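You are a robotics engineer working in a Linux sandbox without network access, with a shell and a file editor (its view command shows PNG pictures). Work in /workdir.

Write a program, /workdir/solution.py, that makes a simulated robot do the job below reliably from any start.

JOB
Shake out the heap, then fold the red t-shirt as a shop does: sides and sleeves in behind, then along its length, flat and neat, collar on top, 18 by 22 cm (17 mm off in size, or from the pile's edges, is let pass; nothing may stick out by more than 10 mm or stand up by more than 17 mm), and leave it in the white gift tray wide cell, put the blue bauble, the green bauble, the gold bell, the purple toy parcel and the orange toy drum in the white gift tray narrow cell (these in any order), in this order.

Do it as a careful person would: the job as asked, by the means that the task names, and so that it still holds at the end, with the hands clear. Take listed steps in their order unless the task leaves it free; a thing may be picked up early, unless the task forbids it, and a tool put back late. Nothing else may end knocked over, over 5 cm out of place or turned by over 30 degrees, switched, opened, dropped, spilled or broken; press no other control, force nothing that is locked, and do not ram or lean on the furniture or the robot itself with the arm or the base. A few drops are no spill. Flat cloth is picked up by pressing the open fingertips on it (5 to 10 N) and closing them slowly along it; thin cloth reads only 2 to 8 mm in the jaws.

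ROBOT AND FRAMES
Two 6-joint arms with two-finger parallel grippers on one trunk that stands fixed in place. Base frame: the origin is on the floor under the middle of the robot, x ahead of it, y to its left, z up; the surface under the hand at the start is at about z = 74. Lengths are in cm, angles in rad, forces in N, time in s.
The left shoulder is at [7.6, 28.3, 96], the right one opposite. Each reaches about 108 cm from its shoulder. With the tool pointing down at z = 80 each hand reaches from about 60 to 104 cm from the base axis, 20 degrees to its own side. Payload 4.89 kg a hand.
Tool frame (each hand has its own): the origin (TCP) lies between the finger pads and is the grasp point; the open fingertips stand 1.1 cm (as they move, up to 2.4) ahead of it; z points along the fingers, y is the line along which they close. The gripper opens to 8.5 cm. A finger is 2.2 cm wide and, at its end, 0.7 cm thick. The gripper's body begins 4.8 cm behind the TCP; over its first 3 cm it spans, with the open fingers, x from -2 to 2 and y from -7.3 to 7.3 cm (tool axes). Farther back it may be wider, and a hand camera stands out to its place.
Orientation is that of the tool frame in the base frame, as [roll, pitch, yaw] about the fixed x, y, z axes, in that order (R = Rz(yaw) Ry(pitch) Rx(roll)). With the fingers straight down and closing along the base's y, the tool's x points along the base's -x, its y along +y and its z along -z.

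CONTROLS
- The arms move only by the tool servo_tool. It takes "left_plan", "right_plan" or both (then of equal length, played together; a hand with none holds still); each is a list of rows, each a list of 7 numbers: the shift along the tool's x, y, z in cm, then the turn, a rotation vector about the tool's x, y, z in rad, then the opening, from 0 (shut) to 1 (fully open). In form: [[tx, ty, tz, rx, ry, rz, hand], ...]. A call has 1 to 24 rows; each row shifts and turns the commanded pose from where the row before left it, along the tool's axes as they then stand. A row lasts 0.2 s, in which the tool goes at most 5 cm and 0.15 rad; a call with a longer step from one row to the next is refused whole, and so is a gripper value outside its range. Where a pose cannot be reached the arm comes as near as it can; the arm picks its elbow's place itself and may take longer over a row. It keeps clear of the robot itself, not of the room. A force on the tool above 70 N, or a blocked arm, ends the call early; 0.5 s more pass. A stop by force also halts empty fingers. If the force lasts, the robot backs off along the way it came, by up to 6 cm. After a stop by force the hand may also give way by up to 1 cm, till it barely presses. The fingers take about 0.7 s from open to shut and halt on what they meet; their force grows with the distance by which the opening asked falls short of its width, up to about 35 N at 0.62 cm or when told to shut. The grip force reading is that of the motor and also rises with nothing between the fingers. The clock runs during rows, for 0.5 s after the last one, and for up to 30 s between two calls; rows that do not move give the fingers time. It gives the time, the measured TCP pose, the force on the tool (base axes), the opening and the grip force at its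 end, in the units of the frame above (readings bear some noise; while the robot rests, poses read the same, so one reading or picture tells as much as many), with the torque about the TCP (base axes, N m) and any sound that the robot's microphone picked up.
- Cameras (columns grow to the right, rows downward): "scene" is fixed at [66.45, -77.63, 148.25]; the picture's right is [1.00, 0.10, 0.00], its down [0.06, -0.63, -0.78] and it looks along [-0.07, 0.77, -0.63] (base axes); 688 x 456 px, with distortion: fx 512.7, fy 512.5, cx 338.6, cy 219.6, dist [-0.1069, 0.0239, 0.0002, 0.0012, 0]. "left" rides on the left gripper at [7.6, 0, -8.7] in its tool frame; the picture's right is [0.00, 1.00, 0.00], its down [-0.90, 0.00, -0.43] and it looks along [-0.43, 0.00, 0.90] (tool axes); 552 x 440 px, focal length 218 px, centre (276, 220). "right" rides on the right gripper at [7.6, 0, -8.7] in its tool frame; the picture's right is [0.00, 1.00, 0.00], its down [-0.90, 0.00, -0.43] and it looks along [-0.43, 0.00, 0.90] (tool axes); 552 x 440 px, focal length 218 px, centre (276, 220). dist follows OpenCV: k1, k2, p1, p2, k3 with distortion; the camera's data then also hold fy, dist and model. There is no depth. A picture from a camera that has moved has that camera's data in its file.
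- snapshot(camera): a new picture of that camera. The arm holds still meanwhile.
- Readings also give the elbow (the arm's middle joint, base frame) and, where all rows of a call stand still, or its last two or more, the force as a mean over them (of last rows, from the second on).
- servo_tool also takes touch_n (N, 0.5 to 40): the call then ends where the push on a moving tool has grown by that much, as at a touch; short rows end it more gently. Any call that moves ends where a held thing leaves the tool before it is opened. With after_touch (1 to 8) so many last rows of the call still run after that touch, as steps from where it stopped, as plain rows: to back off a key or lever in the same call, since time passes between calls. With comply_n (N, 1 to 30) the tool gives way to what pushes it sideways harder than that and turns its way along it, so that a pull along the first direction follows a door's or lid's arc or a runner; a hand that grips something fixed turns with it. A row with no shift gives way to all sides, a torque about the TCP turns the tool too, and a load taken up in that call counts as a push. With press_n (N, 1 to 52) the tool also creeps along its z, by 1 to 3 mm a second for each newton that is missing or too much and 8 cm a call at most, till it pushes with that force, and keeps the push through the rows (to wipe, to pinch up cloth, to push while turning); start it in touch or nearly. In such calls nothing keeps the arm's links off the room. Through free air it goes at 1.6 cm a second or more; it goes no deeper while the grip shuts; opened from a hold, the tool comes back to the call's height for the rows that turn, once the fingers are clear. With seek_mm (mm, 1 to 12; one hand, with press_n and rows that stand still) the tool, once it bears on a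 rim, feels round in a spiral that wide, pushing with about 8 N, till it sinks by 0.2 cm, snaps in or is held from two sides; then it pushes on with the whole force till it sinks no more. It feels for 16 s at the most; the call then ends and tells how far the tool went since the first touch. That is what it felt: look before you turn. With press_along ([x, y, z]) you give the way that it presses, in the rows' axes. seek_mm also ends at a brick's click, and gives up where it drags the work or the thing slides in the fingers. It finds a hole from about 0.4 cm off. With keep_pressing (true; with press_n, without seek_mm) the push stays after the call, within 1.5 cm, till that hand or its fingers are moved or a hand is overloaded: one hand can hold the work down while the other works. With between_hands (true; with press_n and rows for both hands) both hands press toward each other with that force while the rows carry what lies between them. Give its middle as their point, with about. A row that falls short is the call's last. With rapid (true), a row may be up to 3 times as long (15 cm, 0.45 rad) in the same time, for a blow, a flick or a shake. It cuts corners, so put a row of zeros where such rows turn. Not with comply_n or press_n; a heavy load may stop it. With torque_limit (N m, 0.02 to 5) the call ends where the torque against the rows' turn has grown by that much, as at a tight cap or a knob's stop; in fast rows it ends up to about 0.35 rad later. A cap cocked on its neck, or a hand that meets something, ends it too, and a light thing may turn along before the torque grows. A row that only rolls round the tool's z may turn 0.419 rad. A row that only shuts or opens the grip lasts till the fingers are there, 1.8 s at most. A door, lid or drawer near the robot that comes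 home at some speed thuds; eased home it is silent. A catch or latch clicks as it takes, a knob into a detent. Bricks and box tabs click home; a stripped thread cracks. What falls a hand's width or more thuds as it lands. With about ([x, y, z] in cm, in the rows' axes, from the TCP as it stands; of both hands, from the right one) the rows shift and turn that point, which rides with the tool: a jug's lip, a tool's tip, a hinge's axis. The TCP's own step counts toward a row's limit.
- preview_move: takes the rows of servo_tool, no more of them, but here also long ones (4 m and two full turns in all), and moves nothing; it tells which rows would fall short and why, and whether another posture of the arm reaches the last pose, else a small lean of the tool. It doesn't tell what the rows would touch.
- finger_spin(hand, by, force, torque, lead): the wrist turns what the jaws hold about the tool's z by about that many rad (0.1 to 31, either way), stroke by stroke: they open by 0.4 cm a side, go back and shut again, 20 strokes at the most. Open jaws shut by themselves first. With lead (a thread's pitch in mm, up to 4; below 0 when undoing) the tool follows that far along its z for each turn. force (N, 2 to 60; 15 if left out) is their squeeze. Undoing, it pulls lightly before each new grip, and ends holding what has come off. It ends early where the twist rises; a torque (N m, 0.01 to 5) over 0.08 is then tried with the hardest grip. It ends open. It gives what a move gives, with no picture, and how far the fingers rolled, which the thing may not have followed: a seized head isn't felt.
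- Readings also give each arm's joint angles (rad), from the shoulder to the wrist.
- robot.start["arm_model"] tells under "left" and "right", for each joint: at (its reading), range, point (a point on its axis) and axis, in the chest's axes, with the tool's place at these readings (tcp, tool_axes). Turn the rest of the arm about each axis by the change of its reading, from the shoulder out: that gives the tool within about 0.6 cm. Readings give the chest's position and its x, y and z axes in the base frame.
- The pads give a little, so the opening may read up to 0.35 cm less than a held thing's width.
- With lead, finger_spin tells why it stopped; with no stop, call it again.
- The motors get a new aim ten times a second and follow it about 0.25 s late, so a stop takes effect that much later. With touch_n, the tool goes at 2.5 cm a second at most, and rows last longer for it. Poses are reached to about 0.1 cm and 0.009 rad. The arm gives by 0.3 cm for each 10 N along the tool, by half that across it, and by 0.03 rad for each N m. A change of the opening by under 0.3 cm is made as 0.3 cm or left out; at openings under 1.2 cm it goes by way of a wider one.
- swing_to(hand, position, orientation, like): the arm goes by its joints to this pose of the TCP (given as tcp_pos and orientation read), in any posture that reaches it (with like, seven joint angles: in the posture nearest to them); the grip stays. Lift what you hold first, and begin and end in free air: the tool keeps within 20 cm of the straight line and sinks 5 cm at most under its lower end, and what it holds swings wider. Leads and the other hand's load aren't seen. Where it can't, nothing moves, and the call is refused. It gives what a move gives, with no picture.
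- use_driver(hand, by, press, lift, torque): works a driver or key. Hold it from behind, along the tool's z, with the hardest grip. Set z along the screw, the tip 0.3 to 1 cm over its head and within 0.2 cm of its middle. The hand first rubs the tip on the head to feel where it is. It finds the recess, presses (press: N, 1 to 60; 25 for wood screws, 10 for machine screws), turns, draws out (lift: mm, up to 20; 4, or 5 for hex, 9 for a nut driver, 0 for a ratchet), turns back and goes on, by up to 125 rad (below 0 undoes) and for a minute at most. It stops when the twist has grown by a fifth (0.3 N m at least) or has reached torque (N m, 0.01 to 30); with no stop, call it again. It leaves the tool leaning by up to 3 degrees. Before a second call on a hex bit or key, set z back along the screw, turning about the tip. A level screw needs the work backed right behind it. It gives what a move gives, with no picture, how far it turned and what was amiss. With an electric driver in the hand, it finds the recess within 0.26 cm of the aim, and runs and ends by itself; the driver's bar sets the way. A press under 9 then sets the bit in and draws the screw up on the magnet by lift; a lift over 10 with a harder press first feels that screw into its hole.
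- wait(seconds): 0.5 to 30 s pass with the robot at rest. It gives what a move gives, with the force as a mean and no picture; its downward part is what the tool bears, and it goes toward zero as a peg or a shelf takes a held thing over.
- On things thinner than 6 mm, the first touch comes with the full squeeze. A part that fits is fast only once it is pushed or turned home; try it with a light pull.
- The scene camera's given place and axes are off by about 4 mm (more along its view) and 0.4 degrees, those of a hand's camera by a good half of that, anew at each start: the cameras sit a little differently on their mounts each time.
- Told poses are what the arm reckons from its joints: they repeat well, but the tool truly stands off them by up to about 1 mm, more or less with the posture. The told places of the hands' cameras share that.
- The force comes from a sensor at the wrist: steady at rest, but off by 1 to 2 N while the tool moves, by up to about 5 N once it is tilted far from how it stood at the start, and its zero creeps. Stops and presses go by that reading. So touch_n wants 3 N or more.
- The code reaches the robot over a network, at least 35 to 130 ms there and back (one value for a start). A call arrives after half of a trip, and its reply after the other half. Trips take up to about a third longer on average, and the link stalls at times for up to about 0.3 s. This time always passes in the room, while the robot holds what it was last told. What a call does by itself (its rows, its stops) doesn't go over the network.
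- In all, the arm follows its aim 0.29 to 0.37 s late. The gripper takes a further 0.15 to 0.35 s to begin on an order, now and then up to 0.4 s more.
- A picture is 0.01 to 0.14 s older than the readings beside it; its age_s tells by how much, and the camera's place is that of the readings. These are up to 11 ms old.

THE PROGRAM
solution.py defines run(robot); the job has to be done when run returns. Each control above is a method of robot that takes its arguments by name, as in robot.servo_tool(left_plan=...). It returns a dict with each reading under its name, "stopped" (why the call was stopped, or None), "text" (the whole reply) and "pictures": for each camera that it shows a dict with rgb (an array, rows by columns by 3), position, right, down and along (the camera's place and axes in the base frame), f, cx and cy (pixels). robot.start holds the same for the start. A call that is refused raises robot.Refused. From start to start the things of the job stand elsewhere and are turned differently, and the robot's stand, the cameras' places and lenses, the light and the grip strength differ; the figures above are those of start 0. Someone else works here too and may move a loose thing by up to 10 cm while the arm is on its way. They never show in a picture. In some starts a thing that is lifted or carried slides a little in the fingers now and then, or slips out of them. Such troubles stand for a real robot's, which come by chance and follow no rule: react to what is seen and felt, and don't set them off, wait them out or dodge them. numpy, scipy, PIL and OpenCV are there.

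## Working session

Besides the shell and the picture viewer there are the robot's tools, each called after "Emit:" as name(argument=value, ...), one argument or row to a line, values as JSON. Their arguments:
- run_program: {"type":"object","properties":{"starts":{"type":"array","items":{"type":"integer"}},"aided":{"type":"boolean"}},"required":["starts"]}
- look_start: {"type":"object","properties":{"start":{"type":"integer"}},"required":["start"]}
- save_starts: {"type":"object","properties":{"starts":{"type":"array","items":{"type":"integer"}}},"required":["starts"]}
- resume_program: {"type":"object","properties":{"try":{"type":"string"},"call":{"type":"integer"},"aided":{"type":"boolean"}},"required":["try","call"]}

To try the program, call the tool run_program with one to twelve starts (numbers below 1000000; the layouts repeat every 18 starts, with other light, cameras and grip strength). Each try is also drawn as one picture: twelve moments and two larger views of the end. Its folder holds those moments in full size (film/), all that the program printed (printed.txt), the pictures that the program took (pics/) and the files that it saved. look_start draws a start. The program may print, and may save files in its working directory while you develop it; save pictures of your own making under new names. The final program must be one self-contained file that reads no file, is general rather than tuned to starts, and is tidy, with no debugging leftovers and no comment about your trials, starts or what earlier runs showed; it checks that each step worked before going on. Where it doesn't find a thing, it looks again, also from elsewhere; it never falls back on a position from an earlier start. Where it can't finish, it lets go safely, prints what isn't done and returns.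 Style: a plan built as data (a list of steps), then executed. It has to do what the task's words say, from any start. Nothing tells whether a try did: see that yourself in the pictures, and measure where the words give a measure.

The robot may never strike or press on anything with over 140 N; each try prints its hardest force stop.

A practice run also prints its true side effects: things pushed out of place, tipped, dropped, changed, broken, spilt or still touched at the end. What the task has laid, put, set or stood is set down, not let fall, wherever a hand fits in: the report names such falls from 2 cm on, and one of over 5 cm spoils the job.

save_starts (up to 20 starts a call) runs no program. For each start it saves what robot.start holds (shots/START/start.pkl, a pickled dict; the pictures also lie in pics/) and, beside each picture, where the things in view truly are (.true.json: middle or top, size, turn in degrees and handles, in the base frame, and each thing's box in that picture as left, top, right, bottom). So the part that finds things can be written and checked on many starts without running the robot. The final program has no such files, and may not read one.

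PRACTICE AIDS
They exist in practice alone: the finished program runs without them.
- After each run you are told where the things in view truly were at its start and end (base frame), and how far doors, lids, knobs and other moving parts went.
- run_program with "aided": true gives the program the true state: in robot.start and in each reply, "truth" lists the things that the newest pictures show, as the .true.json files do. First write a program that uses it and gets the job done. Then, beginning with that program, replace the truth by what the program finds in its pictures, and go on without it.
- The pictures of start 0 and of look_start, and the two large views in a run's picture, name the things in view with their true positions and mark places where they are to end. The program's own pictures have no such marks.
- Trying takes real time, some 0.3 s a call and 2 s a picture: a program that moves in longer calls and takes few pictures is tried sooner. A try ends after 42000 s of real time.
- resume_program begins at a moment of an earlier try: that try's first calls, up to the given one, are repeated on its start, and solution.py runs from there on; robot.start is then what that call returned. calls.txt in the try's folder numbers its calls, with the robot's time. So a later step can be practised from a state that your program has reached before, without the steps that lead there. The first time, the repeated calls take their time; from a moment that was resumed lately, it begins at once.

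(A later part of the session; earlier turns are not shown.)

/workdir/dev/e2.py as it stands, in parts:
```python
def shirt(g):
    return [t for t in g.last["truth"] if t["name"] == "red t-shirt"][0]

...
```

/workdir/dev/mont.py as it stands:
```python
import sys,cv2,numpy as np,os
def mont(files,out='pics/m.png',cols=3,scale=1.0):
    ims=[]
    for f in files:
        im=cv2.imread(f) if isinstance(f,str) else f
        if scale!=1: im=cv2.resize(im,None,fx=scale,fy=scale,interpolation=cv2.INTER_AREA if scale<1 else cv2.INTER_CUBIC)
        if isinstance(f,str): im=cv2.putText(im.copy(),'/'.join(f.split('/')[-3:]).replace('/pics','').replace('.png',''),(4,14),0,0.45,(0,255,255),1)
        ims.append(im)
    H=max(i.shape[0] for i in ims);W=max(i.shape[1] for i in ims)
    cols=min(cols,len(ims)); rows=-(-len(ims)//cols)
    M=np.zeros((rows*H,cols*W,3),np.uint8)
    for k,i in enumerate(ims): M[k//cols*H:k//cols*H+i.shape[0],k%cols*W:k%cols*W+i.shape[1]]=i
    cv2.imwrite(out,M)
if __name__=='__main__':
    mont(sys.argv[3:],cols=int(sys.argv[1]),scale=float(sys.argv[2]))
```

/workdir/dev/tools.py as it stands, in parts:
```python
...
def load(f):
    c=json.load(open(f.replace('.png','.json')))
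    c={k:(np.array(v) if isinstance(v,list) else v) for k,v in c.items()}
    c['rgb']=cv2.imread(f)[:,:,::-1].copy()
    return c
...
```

View /workdir/pics/m.png

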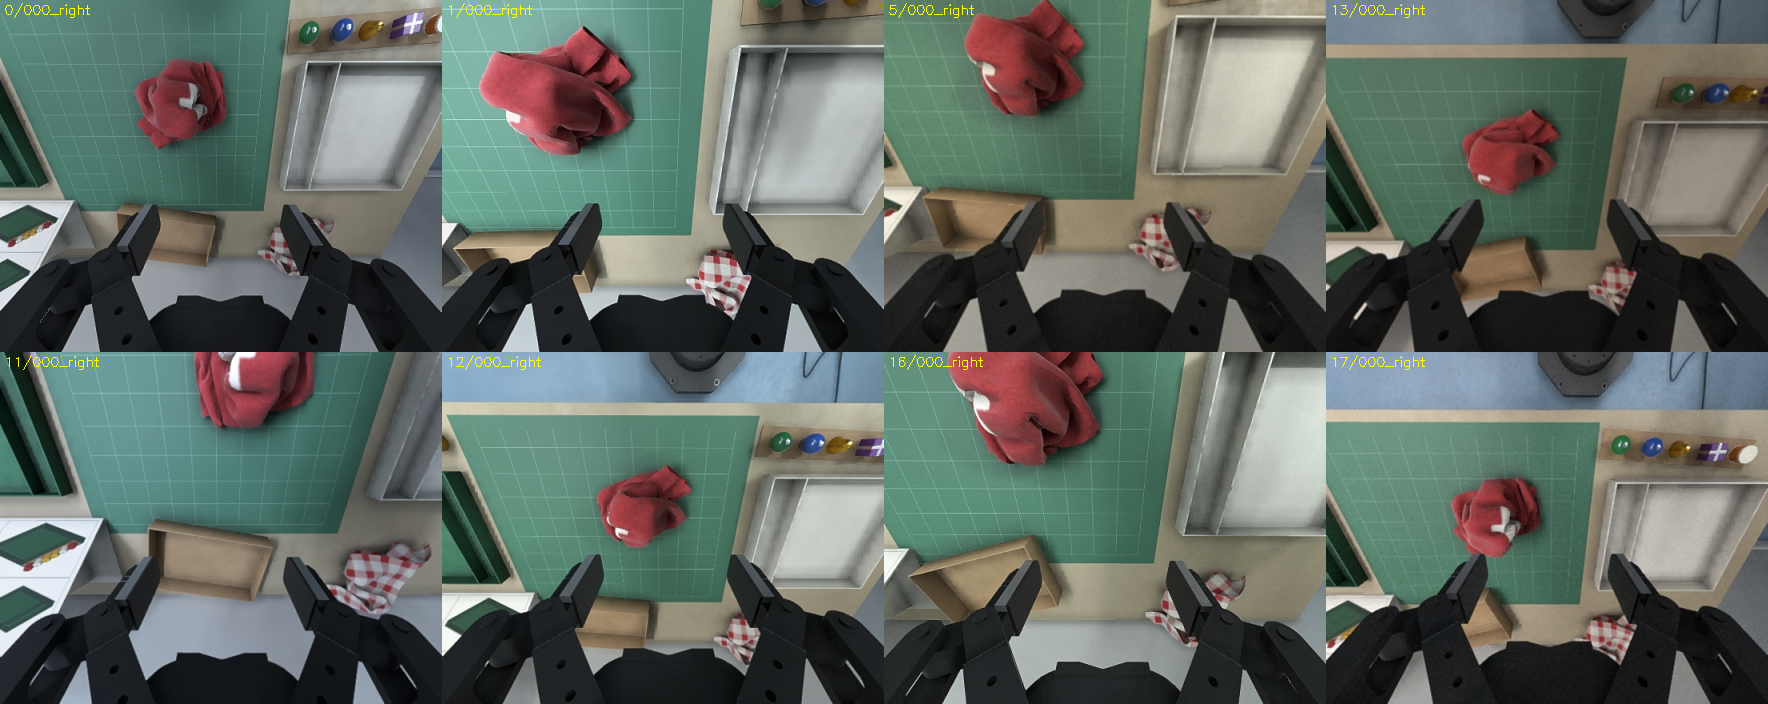

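```bash
mkdir -p /workdir/src && cd /workdir/src && cat > a_arms.py <<'E'
"""Spread and fold the red t-shirt, lay it in the gift tray's wide cell, and fill the narrow cell.

Lengths are in cm, angles in rad, forces in N; places are in the base frame.
"""
import cv2
import numpy as np
from scipy import ndimage, optimize
from scipy.spatial.transform import Rotation
import time  #D
T0 = time.time()  #D
def log(*a):  #D
    with open("log.txt", "a") as f:  #D
        print(*[np.round(v, 2).tolist() if isinstance(v, (np.ndarray, float, np.floating)) else v for v in a], file=f)  #D

HANDS = ("left", "right")
TABLE = 74.0
JAW = 8.5                   # widest opening
FINGERTIP = 2.4             # how far the shut fingertips stand ahead of the TCP
EMPTY = 0.08                # shut jaws that read less than this hold nothing
ARM_BASE = {"left": np.array([6.0, 42.0, 96.0]), "right": np.array([6.0, -42.0, 96.0])}
ARM_SPAN = 79.0             # usable length of upper arm plus forearm
AHEAD, LEFT = np.array([1.0, 0.0]), np.array([0.0, 1.0])


class Trouble(Exception):
    """A step did not work; the message says what was seen or felt."""


# ------------------------------------------------------------------ geometry

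def unit(v):
    return np.asarray(v, float) / max(np.linalg.norm(v), 1e-9)


def normal(v):
    return np.array([-v[1], v[0]])


def heading(angle):
    return np.array([np.cos(angle), np.sin(angle)])


def bearing(v):
    return float(np.arctan2(v[1], v[0]))


def turn(vector):
    return Rotation.from_rotvec(vector).as_matrix()


def fingers_down(yaw=0.0, pitch=0.0):
    """Tool orientation. At yaw 0 the jaws close along y and the camera is on the robot's side;
    a positive pitch swings the fingertips away from the camera."""
    return turn([0, 0, yaw]) @ np.diag([-1.0, 1.0, -1.0]) @ turn([0, -pitch, 0])


def tcp_over(spot, height, axes):
    """The TCP that brings the lowest edge of the fingertips `height` above `spot` on the table."""
    edge = FINGERTIP * axes[:, 2] - 1.1 * np.clip(axes[2, 0] / 0.3, -1, 1) * axes[:, 0]
    return np.array([spot[0], spot[1], TABLE + height]) - edge


def span(hand, tcp, axes):
    """How far the arm has to stretch, from its shoulder to its first wrist joint."""
    wrist = tcp - 24.2 * axes[:, 2] - ARM_BASE[hand]
    offset = np.arcsin(min(1.0, 13.4 / np.hypot(*wrist[:2])))
    out = heading(bearing(wrist) + np.sign(ARM_BASE[hand][1]) * offset)
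    joint = wrist - 10.0 * unit(np.cross(axes[:, 2], [*normal(out), 0]))
    return float(np.hypot(joint[:2] @ out, joint[2]))


def within_reach(hand, spot, height, axes, hinge=None):
    """The pose over `spot`, leaning outward no more than the arm needs (about `hinge` if that will do)."""
    outward = unit(spot - ARM_BASE[hand][:2])
    first = outward if hinge is None else normal(hinge) * np.sign(normal(hinge) @ outward)
    most = min(1.3, 0.6 + 0.07 * height)
    best = None
    for share in np.linspace(0, 1, 5):
        way = unit(first * (1 - share) + outward * share)
        for lean in np.arange(0, most, 0.04):
            leaned = turn([way[1] * lean, -way[0] * lean, 0]) @ axes
            pose = tcp_over(spot, height, leaned), leaned
            needed = span(hand, *pose)
            if needed <= ARM_SPAN:
                return pose
            if best is None or needed < best[0]:
                best = needed, pose
    return best[1]


# ------------------------------------------------------------------ the arms

class Arms:
    """Moves the hands along waypoints (tcp, axes, opening); what is left out or None stays as it is."""

    def __init__(self, robot):
        self.robot = robot
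        self.reading = robot.start
        self.asked = {h: min(JAW, self.opening(h)) for h in HANDS}
        self.holding = set()

    def tcp(self, hand):
        return np.array(self.reading[hand + "_tcp_pos"], float)

    def axes(self, hand):
        return Rotation.from_euler("xyz", self.reading[hand + "_orientation"]).as_matrix()

    def spot(self, hand):
        return (self.tcp(hand) + FINGERTIP * self.axes(hand)[:, 2])[:2]

    def opening(self, hand):
        return self.reading[hand + "_opening"]

    def picture(self, camera):
        return self.robot.snapshot(camera=camera)["pictures"][camera]

    def say(self, tag):  #D
        r = self.reading  #D
        log("  ", tag, "t=%.0f/%.0f" % (r["clock"], time.time() - T0), *["%s%s F%s o=%.2f g=%.0f" % (h[0], np.round(r[h + "_tcp_pos"], 1).tolist(), np.round(r[h + "_contact_force"]).astype(int).tolist(), r[h + "_opening"], r[h + "_grip_force"]) for h in HANDS])  #D
    def truth(self, name="red t-shirt"):  #D
        for t in self.robot.snapshot(camera="scene").get("truth", []) or []:  #D
            if t["name"] == name:  #D
                log("     TRUE", t["own_corners"], "neck", t["neck"], "top", t["top_z"], "open", t["lies_open"])  #D

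    def send(self, rows, **options):
        """One call of the servo; raises Trouble on an overload or when something held is lost."""
        plans = {h + "_plan": [[*map(float, row[:6]), float(np.clip(row[6] / JAW, 0, 1))] for row in rows[h]]
                 for h in rows}
        self.reading = self.robot.servo_tool(**plans, **options)
        self.asked.update({h: rows[h][-1][6] for h in rows})
        if self.reading["stopped"] and "as much as was asked" not in self.reading["stopped"]: log("   STOP", self.reading["stopped"][:200])  #D
        lost = [h for h in self.holding if self.opening(h) < EMPTY]
        self.holding -= set(lost)
        if lost:
            raise Trouble(f"the {lost[0]} hand lost what it held")

    def track(self, ways, step, swing):
        """Cuts the hands' waypoints into equally many poses, each one row from the one before."""
        poses = {h: [(self.tcp(h), self.axes(h), self.asked[h])] for h in ways}
        for goals in zip(*ways.values()):
            legs = {}
            for h, goal in zip(ways, goals):
                here = poses[h][-1]
                there = [old if new is None else new for old, new in zip(here, (*goal, None, None))]
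                legs[h] = (here, np.asarray(there[0], float) - here[0],
                           Rotation.from_matrix(here[1].T @ there[1]).as_rotvec(), there[2] - here[2])
            count = max(max(np.linalg.norm(shift) / step, np.linalg.norm(twist) / swing, 1)
                        for _, shift, twist, _ in legs.values())
            for share in np.linspace(0, 1, int(np.ceil(count)) + 1)[1:]:
                for h, (here, shift, twist, widen) in legs.items():
                    poses[h].append((here[0] + shift * share, here[1] @ turn(twist * share), here[2] + widen * share))
        return poses

    def move(self, ways, step=4.6, swing=0.135, **options):
        """Runs the waypoints of one or both hands together. With touch_n it tells whether it touched."""
        poses = self.track(ways, step, swing)
        last = len(next(iter(poses.values()))) - 1
        for first in range(0, last, 24):
            end = min(first + 24, last)
            rows = {h: [[*(a[1].T @ (b[0] - a[0])), *Rotation.from_matrix(a[1].T @ b[1]).as_rotvec(), b[2]]
                        for a, b in zip(poses[h][first:end], poses[h][first + 1:end + 1])] for h in poses}
            self.send(rows, **options)
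            if "touch_n" in options and self.reading["stopped"]:
                return True
            for h in poses:
                miss = np.linalg.norm(self.tcp(h) - poses[h][end][0])
                if miss > 1.5:
                    log("   SHORT", h, self.tcp(h), poses[h][end][0], self.reading["text"][:400])  #D
                    raise Trouble(f"the {h} hand stopped {miss:.0f} cm short")
        return False

    def set_jaws(self, openings, **options):
        self.holding -= {h for h, width in openings.items() if width > self.opening(h)}
        self.send({h: [[0] * 6 + [width]] for h, width in openings.items()}, **options)
E
cat > b_see.py <<'E'


# ------------------------------------------------------------------ seeing

def pixel_of(picture, points):
    """Where points of the room lie in a hand camera's picture (column, row)."""
    ray = np.asarray(points, float) - picture["position"]
    depth = np.maximum(ray @ picture["along"], 1e-3)
    return np.stack([picture["cx"] + picture["f"] * (ray @ picture["right"]) / depth,
                     picture["cy"] + picture["f"] * (ray @ picture["down"]) / depth], -1) - 0.5


def disc(radius):
    return cv2.getStructuringElement(cv2.MORPH_ELLIPSE, (2 * radius + 1, 2 * radius + 1))


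def largest(mask):
    labels, count = ndimage.label(mask)
    return labels == 1 + np.argmax(np.bincount(labels.ravel())[1:]) if count else mask


class Chart:
    """A hand camera's picture redrawn as a plan of the table, at `height` above it."""

    def __init__(self, picture, centre, half, height=0.4, cell=0.2):
        self.cell = cell
        self.corner = np.asarray(centre, float) - half
        size = np.round(2 * np.asarray(half) / cell).astype(int)
        self.places = self.corner + cell * np.moveaxis(np.indices(size), 0, -1)
        column, row = np.moveaxis(pixel_of(picture, np.dstack([self.places, np.full(size, TABLE + height)])), -1, 0)
        rows, columns = picture["rgb"].shape[:2]
        past_fingers = (row < 0.565 * rows) | ((abs(column - columns / 2) < 0.1 * columns) & (row < 0.8 * rows))
        self.seen = (column > 0) & (column < columns - 1) & (row > 0) & past_fingers
        self.rgb = cv2.remap(cv2.GaussianBlur(picture["rgb"].astype(np.float32), (0, 0), 0.7),
                             column.astype(np.float32), row.astype(np.float32), cv2.INTER_LINEAR)
        r, g, b = np.moveaxis(self.rgb / (self.rgb.sum(-1, keepdims=True) + 12), -1, 0)
        self.red = (r - g > 0.11) & (g - b < 0.05)
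        self.green = (g - r > 0.055) & (g - b > -0.012)

    def opened(self, mask, radius):
        return cv2.morphologyEx(mask.astype(np.uint8), cv2.MORPH_OPEN, disc(round(radius / self.cell))) > 0

    def closed(self, mask, radius):
        return cv2.morphologyEx(mask.astype(np.uint8), cv2.MORPH_CLOSE, disc(round(radius / self.cell))) > 0

    def area(self, mask):
        return float(mask.sum()) * self.cell ** 2

    def read(self, layer, places):
        """The values of a layer of this chart at places on the table."""
        index = np.moveaxis((np.asarray(places) - self.corner) / self.cell, -1, 0)
        return ndimage.map_coordinates(layer.astype(np.float32), index, order=1)


class Mat:
    """The green mat: its middle, and the bounds of the part that nothing else stands on."""

    def __init__(self, chart):
        green = largest(chart.opened(chart.closed(chart.green, 0.4), 1.6))
        free = largest(chart.opened(chart.closed(green | chart.red, 0.8), 3.0))
        if chart.area(green) < 600:
            raise Trouble("no green mat in view")
        x, y = chart.places[free].T
        (self.near, end), (self.right, self.left) = np.percentile(x, [0.3, 99.7]), np.percentile(y, [0.3, 99.7])
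        self.centre = np.array([self.near + end, self.right + self.left]) / 2
        lanes = abs(chart.places[0, :, 1] - self.centre[1] - 3) < 20
        self.far = float(np.percentile(np.where(free, chart.places[..., 0], 0).max(0)[lanes], 2))
        self.whole = bool(chart.seen[ndimage.binary_dilation(free, iterations=4)].mean() > 0.985)

    def covers(self, places):
        x, y = np.moveaxis(places, -1, 0)
        return (x > self.near + 0.5) & (x < self.far - 0.5) & (y > self.right + 0.5) & (y < self.left - 0.5)


class Shirt:
    """The shirt's outline in a chart, and whether its print shows."""

    def __init__(self, chart, mat):
        self.chart = chart
        red = chart.opened(chart.red, 0.4)
        if not red.any():
            raise Trouble("no red shirt in view")
        pale = chart.rgb[..., 1] > 1.9 * np.median(chart.rgb[largest(red)][:, 1])
        motif = chart.opened(pale & ~chart.green & mat.covers(chart.places), 0.4)
        self.mask = ndimage.binary_fill_holes(largest(chart.closed(red | motif, 0.4)))
        if chart.area(self.mask) < 120:
            raise Trouble("no red shirt in view")
        self.face_up = chart.area(motif & self.mask) > 7
        self.motif = chart.area(motif & self.mask)  #D
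        self.points = chart.places[self.mask]
        self.centre = self.points.mean(0)

    def tips(self):
        """The places that stick out most, best first, each with the way it points."""
        away = self.points - self.centre
        spread = np.linalg.norm(away, axis=1)
        found = []
        while spread.max() > 0 and len(found) < 4:
            best = np.argmax(spread)
            found.append((self.points[best], unit(away[best])))
            spread[away @ found[-1][1] > 0.75 * spread] = 0
        return found

    def purchase(self, near, outward, closing, width, radius=7.0):
        """The spot farthest `outward`, around `near`, at which both open fingertips stand on cloth."""
        around = self.points[np.linalg.norm(self.points - near, axis=1) < radius]
        feet = [closing * a * (width / 2 + 0.45) + normal(closing) * b for a in (-1, 0, 1) for b in (-0.8, 0, 0.8)]
        on_cloth = np.min([self.chart.read(self.mask, around + foot) for foot in feet], 0, initial=1) > 0.5
        if not on_cloth.any():
            raise Trouble("no cloth to pinch where a corner should be")
        around = around[on_cloth]
        return around[np.argmax(around @ outward - 0.15 * np.linalg.norm(around - near, axis=1))]


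# The flat shirt: across from its middle, and down from the tips of its collar.
HALF_OUTLINE = [(0, 1.3), (3, 0.9), (5, 0), (9, 2.0), (13.3, 4.5), (23.8, 9.2), (19.5, 18), (16, 16.5), (16, 42.2)]
OUTLINE = np.array(HALF_OUTLINE + [(-a, b) for a, b in HALF_OUTLINE[::-1]])
LENGTH, BODY_WIDTH = 42.2, 32.0
CORNERS = {"hem": ((16, 42.2), (0.7, 0.7)), "sleeves": ((23.8, 9.2), (0.97, -0.25))}    # place, way it points


class Drape:
    """The flat shirt with one crease along `line`, fitted to the outline of a shirt laid down by two hands."""

    FINE, ORIGIN = 0.25, np.array([-26.0, -2.0])

    def __init__(self, shirt, line, trail):
        self.shirt, self.line, self.trail = shirt, line, trail
        pattern = np.zeros((210, 190), np.uint8)
        cv2.fillPoly(pattern, [np.round((OUTLINE - self.ORIGIN) / self.FINE).astype(np.int32)[:, ::-1]], 1)
        self.pattern = cv2.GaussianBlur(pattern.astype(np.float32), (0, 0), 1.6)
        self.grid = np.moveaxis(np.mgrid[-36:37, -5:53], 0, -1).astype(float)
        self.outline = cv2.GaussianBlur(shirt.mask.astype(np.float32), (0, 0), 2.0)
        target = self.seen(0.0, 0.0)
        along = (target * self.grid[..., 0]).sum() / target.sum()
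        guesses = []
        for angle in np.arange(0, 2 * np.pi, np.pi / 24):
            depth = OUTLINE @ normal(heading(angle))
            for offset in np.arange(depth.min(), (depth.min() + depth.max()) / 2 + 1, 2.0):
                shift = (OUTLINE @ heading(angle)).mean()
                model = self.model(angle, offset, shift)
                shift += (model * self.grid[..., 0]).sum() / model.sum() - along
                guesses.append((self.overlap(self.model(angle, offset, shift), target), angle, offset, shift))
        fits = [optimize.minimize(self.misfit, start, method="Nelder-Mead", options=dict(
                    maxfev=220, initial_simplex=np.vstack([start, start + np.diag([0.08, 1.5, 1.5, 0.05, 1.2])])))
                for start in (np.array([*guess[1:], 0, 0]) for guess in sorted(guesses)[-6:])]
        best = min(fits, key=lambda fit: fit.fun)
        self.match, self.fit = 1 - best.fun, best.x
        self.flat = self.model(*best.x[:3]).sum() > 0.95 * self.pattern.sum() * self.FINE ** 2

    def cloth_at(self, points):
        index = ((points - self.ORIGIN) / self.FINE).astype(np.float32)
        return cv2.remap(self.pattern, index[..., 1], index[..., 0], cv2.INTER_LINEAR)

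    def model(self, angle, offset, shift):
        along, across = heading(angle), normal(heading(angle))
        foot, depth = (self.grid[..., :1] + shift) * along + offset * across, self.grid[..., 1:] * across
        both = np.maximum(self.cloth_at(foot + depth), self.cloth_at(foot - depth))
        return both * np.clip(self.grid[..., 1] + 0.5, 0, 1)

    def frame(self, skew, lag):
        trail = heading(bearing(self.trail) + skew)
        return self.line + lag * trail, np.array([normal(trail), trail])

    def seen(self, skew, lag):
        origin, axes = self.frame(skew, lag)
        return self.shirt.chart.read(self.outline, origin + self.grid @ axes)

    @staticmethod
    def overlap(a, b):
        return np.minimum(a, b).sum() / np.maximum(a, b).sum()

    def misfit(self, fit):
        astray = max(0, abs(fit[3]) - 0.2) + 0.05 * max(0, abs(fit[4]) - 3)
        return 1 - self.overlap(self.model(*fit[:3]), self.seen(*fit[3:])) + astray

    def place(self, point):
        """Where a point of the flat shirt lies on the table."""
        angle, offset, shift = self.fit[:3]
        origin, axes = self.frame(*self.fit[3:])
        return origin + np.array([point @ heading(angle) - shift, abs(point @ normal(heading(angle)) - offset)]) @ axes

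    def corners(self, kind):
        """Both hem corners or both sleeve tips as (place, way it points), or None if one is covered."""
        across, found = normal(heading(self.fit[0])), []
        for side in (1, -1):
            corner, way = np.array(CORNERS[kind]) * (side, 1)
            inner = corner - 2.5 * way
            depth = inner @ across - self.fit[1]
            if abs(depth) > 4 and self.cloth_at((inner - 2 * depth * across)[None, None])[0, 0] > 0.1:
                return None
            pointing = self.place(inner) - self.place(inner - 4 * way)
            found.append((self.place(inner) + 2.5 * unit(pointing), unit(pointing)))
        return found
E
cat > /tmp/t.py <<'E'
import sys,time
sys.path.insert(0,'/workdir/dev')
from tools import load,mont
exec(open('/workdir/src/a_arms.py').read()+open('/workdir/src/b_see.py').read())
import glob
ims=[]
class M(Mat):
    def __init__(s,m): s.near,s.far,s.right,s.left=m[0]-24,m[0]+18,m[1]-29,m[1]+29
for f,m,line,trail in [('005_start0/pics/026_right',(55.5,-26),(36,-27),1),('006_start0/pics/043_right',(55.5,-26),(73.5,-27),-1),('008_start4/pics/020_right',(55.5,-31),(37,-31),1),('008_start4/pics/034_right',(55.5,-31),(72,-31),-1),('008_start5/pics/020_right',(50.5,-26),(32,-26),1),('008_start0/pics/020_right',(55.5,-26),(37,-26),1)]:
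    try: p=load('/workdir/runs/'+f+'.png')
    except Exception as e: print(f,e); continue
    c=Chart(p,m,(34,40)); s=Shirt(c,M(m)); t=time.time()
    d=Drape(s,np.array(line,float),AHEAD*trail)
    print(f,round(time.time()-t,1),round(d.match,3),d.fit.round(2),d.flat,s.motif, [d.corners(k) is not None for k in CORNERS])
    try: mm=Mat(c); print({k:np.round(v,1) for k,v in vars(mm).items()})
    except Trouble as e: print(e)
    im=c.rgb[...,::-1].astype(np.uint8).copy()
    P=np.array([d.place(a+(b-a)*t) for a,b in zip(OUTLINE,np.roll(OUTLINE,1,0)) for t in np.linspace(0,1,20)])
    for q in (P-c.corner)/c.cell: cv2.circle(im,(int(q[1]),int(q[0])),1,(0,255,255),-1)
    cv2.drawContours(im,cv2.findContours(s.mask.astype(np.uint8),0,1)[0],-1,(255,255,0))
    ims.append(im)
mont(ims,out='/workdir/pics/m.png',cols=3)
E
python3 /tmp/t.py
```

```text
005_start0/pics/026_right 0.7 0.955 [-0.04 13.23 -1.81  0.   -0.6 ] False 0.0 [True, True]Traceback (most recent call last):
  File "/tmp/t.py", line 15, in <module>
    try: mm=Mat(c); print({k:np.round(v,1) for k,v in vars(mm).items()})
                             ~~~~~~~~^^^^^
    return _wrapfunc(a, 'round', decimals=decimals, out=out)
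    return _wrapit(obj, method, *args, **kwds)
    result = getattr(arr, method)(*args, **kwds)
numpy._core._exceptions._UFuncOutputCastingError: Cannot cast ufunc 'multiply' output from dtype('float64') to dtype('bool') with casting rule 'same_kind'
```

View /workdir/pics/m.png

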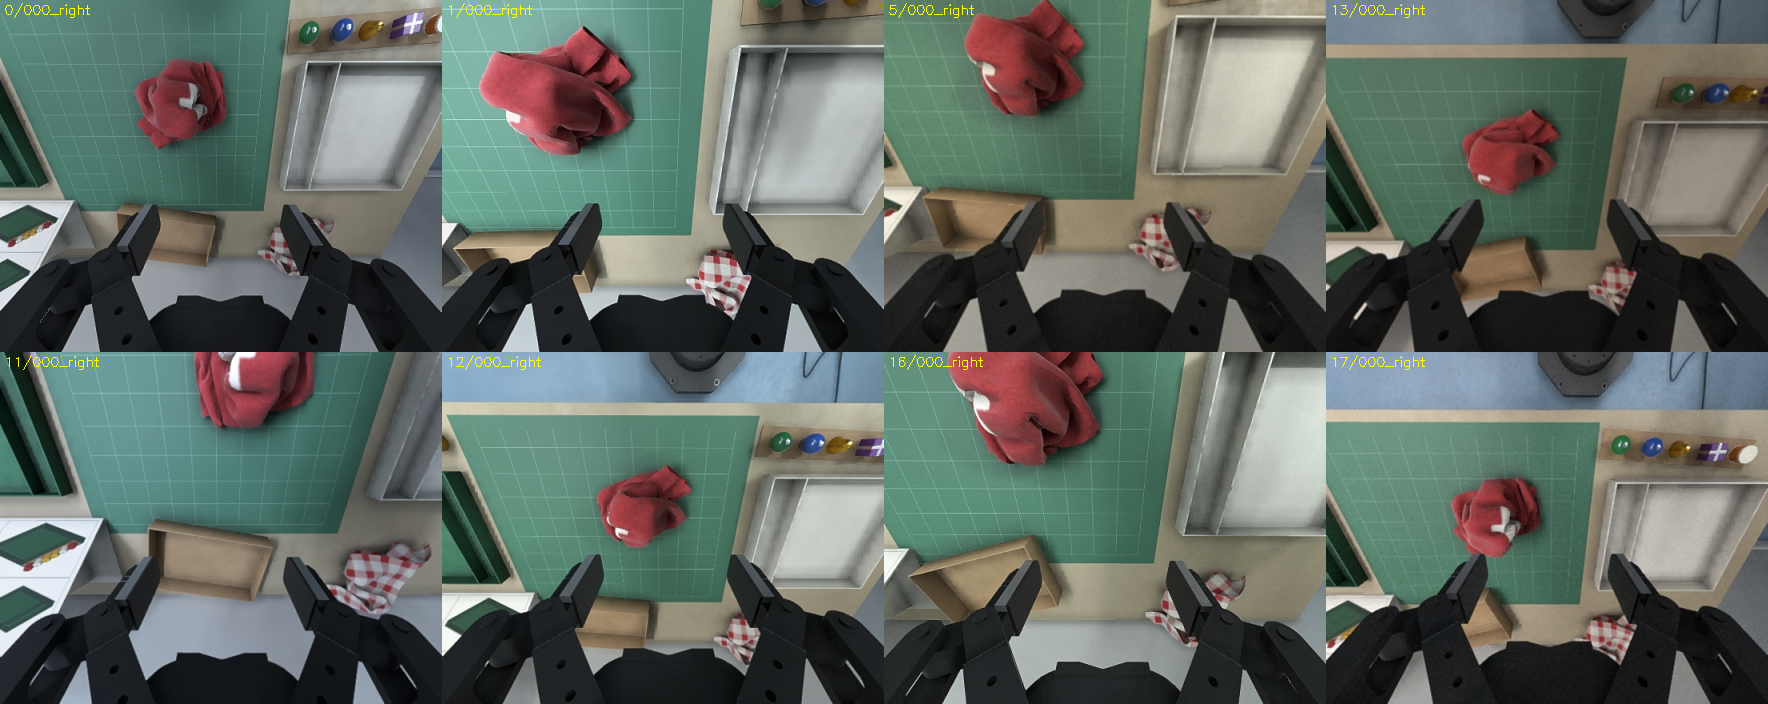

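```bash
cd /workdir; sed -i 's/np.round(v,1) for/np.round(np.array(v,float),1).tolist() for/' /tmp/t.py; python3 /tmp/t.py
```

```text
005_start0/pics/026_right 0.7 0.955 [-0.04 13.23 -1.81  0.   -0.6 ] False 0.0 [True, True]
{'near': 35.5, 'right': -55.4, 'left': 1.4, 'centre': [56.8, -27.0], 'far': 68.5, 'whole': 0.0}
006_start0/pics/043_right 0.7 0.938 [ 3.220e+00 -4.159e+01 -2.370e+00 -4.000e-02 -1.400e-01] True 0.0 [True, True]
{'near': 32.1, 'right': -45.6, 'left': 1.6, 'centre': [55.4, -22.0], 'far': 73.1, 'whole': 0.0}
008_start4/pics/020_right 0.7 0.956 [ 0.07 13.06 -0.43  0.03 -1.03] False 4.200000000000001 [True, True]
{'near': 31.9, 'right': -60.6, 'left': -3.8, 'centre': [55.3, -32.2], 'far': 70.5, 'whole': 0.0}
008_start4/pics/034_right 0.7 0.882 [ 3.200e+00 -4.162e+01 -7.500e-01 -1.000e-02  1.600e-01] True 0.0 [True, True]
no green mat in view
008_start5/pics/020_right 0.7 0.968 [-1.00e-02  1.08e+01  2.70e-01 -1.00e-02 -1.07e+00] False 0.0 [True, True]
{'near': 26.9, 'right': -55.6, 'left': 0.8, 'centre': [49.9, -27.4], 'far': 65.7, 'whole': 0.0}
008_start0/pics/020_right 0.7 0.823 [ 0.38 17.43  6.55  0.02 -2.82] False 32.92000000000001 [True, False]
{'near': 32.3, 'right': -55.4, 'left': 1.6, 'centre': [55.3, -26.9], 'far': 70.9, 'whole': 0.0}
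```

View /workdir/pics/m.png

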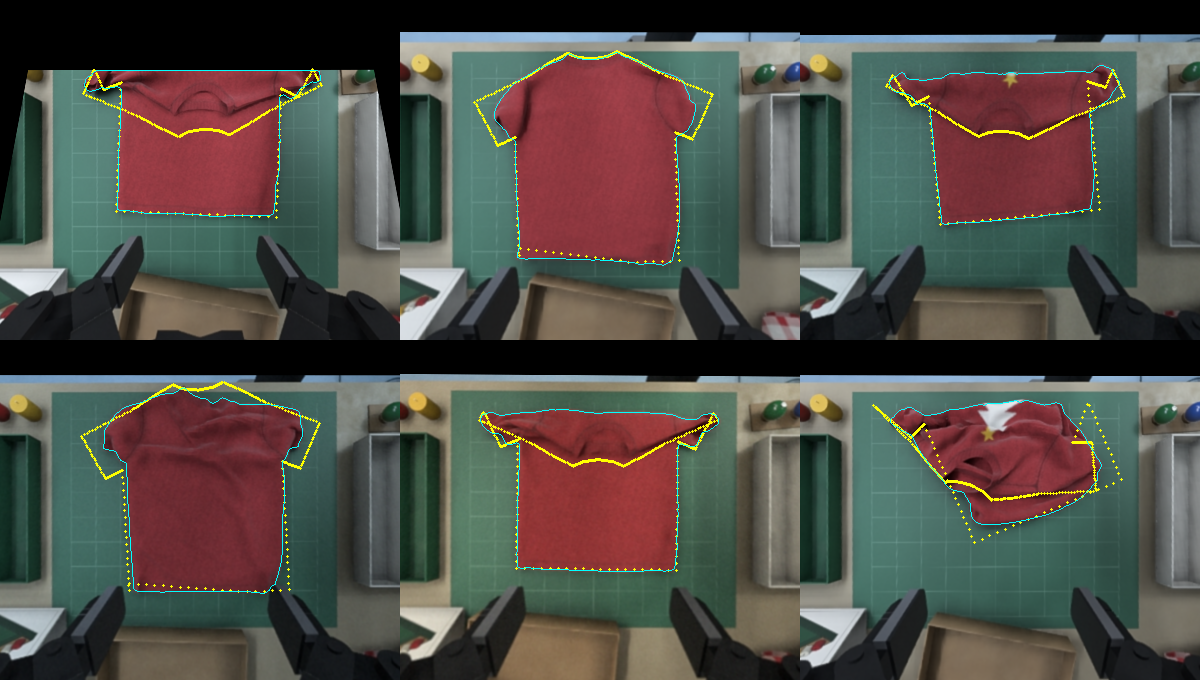

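```bash
cd /workdir; cat > /tmp/t2.py <<'E'
import sys,time
sys.path.insert(0,'/workdir/dev')
from tools import load,mont
exec(open('/workdir/src/a_arms.py').read()+open('/workdir/src/b_see.py').read())
ims=[]
for f in ['runs/006_start0/pics/043_right','runs/008_start4/pics/034_right','shots/13/pics/000_right','shots/10/pics/000_right']:
    c=Chart(load('/workdir/'+f+'.png'),(58,-27),(34,45))
    im=(c.rgb[...,::-1]*0.6).astype(np.uint8); im[c.green,1]=255; im[c.red,2]=255; ims.append(im)
mont(ims,out='/workdir/pics/m.png',cols=4,scale=0.8)
E
python3 /tmp/t2.py
```

```text
(no output)
```

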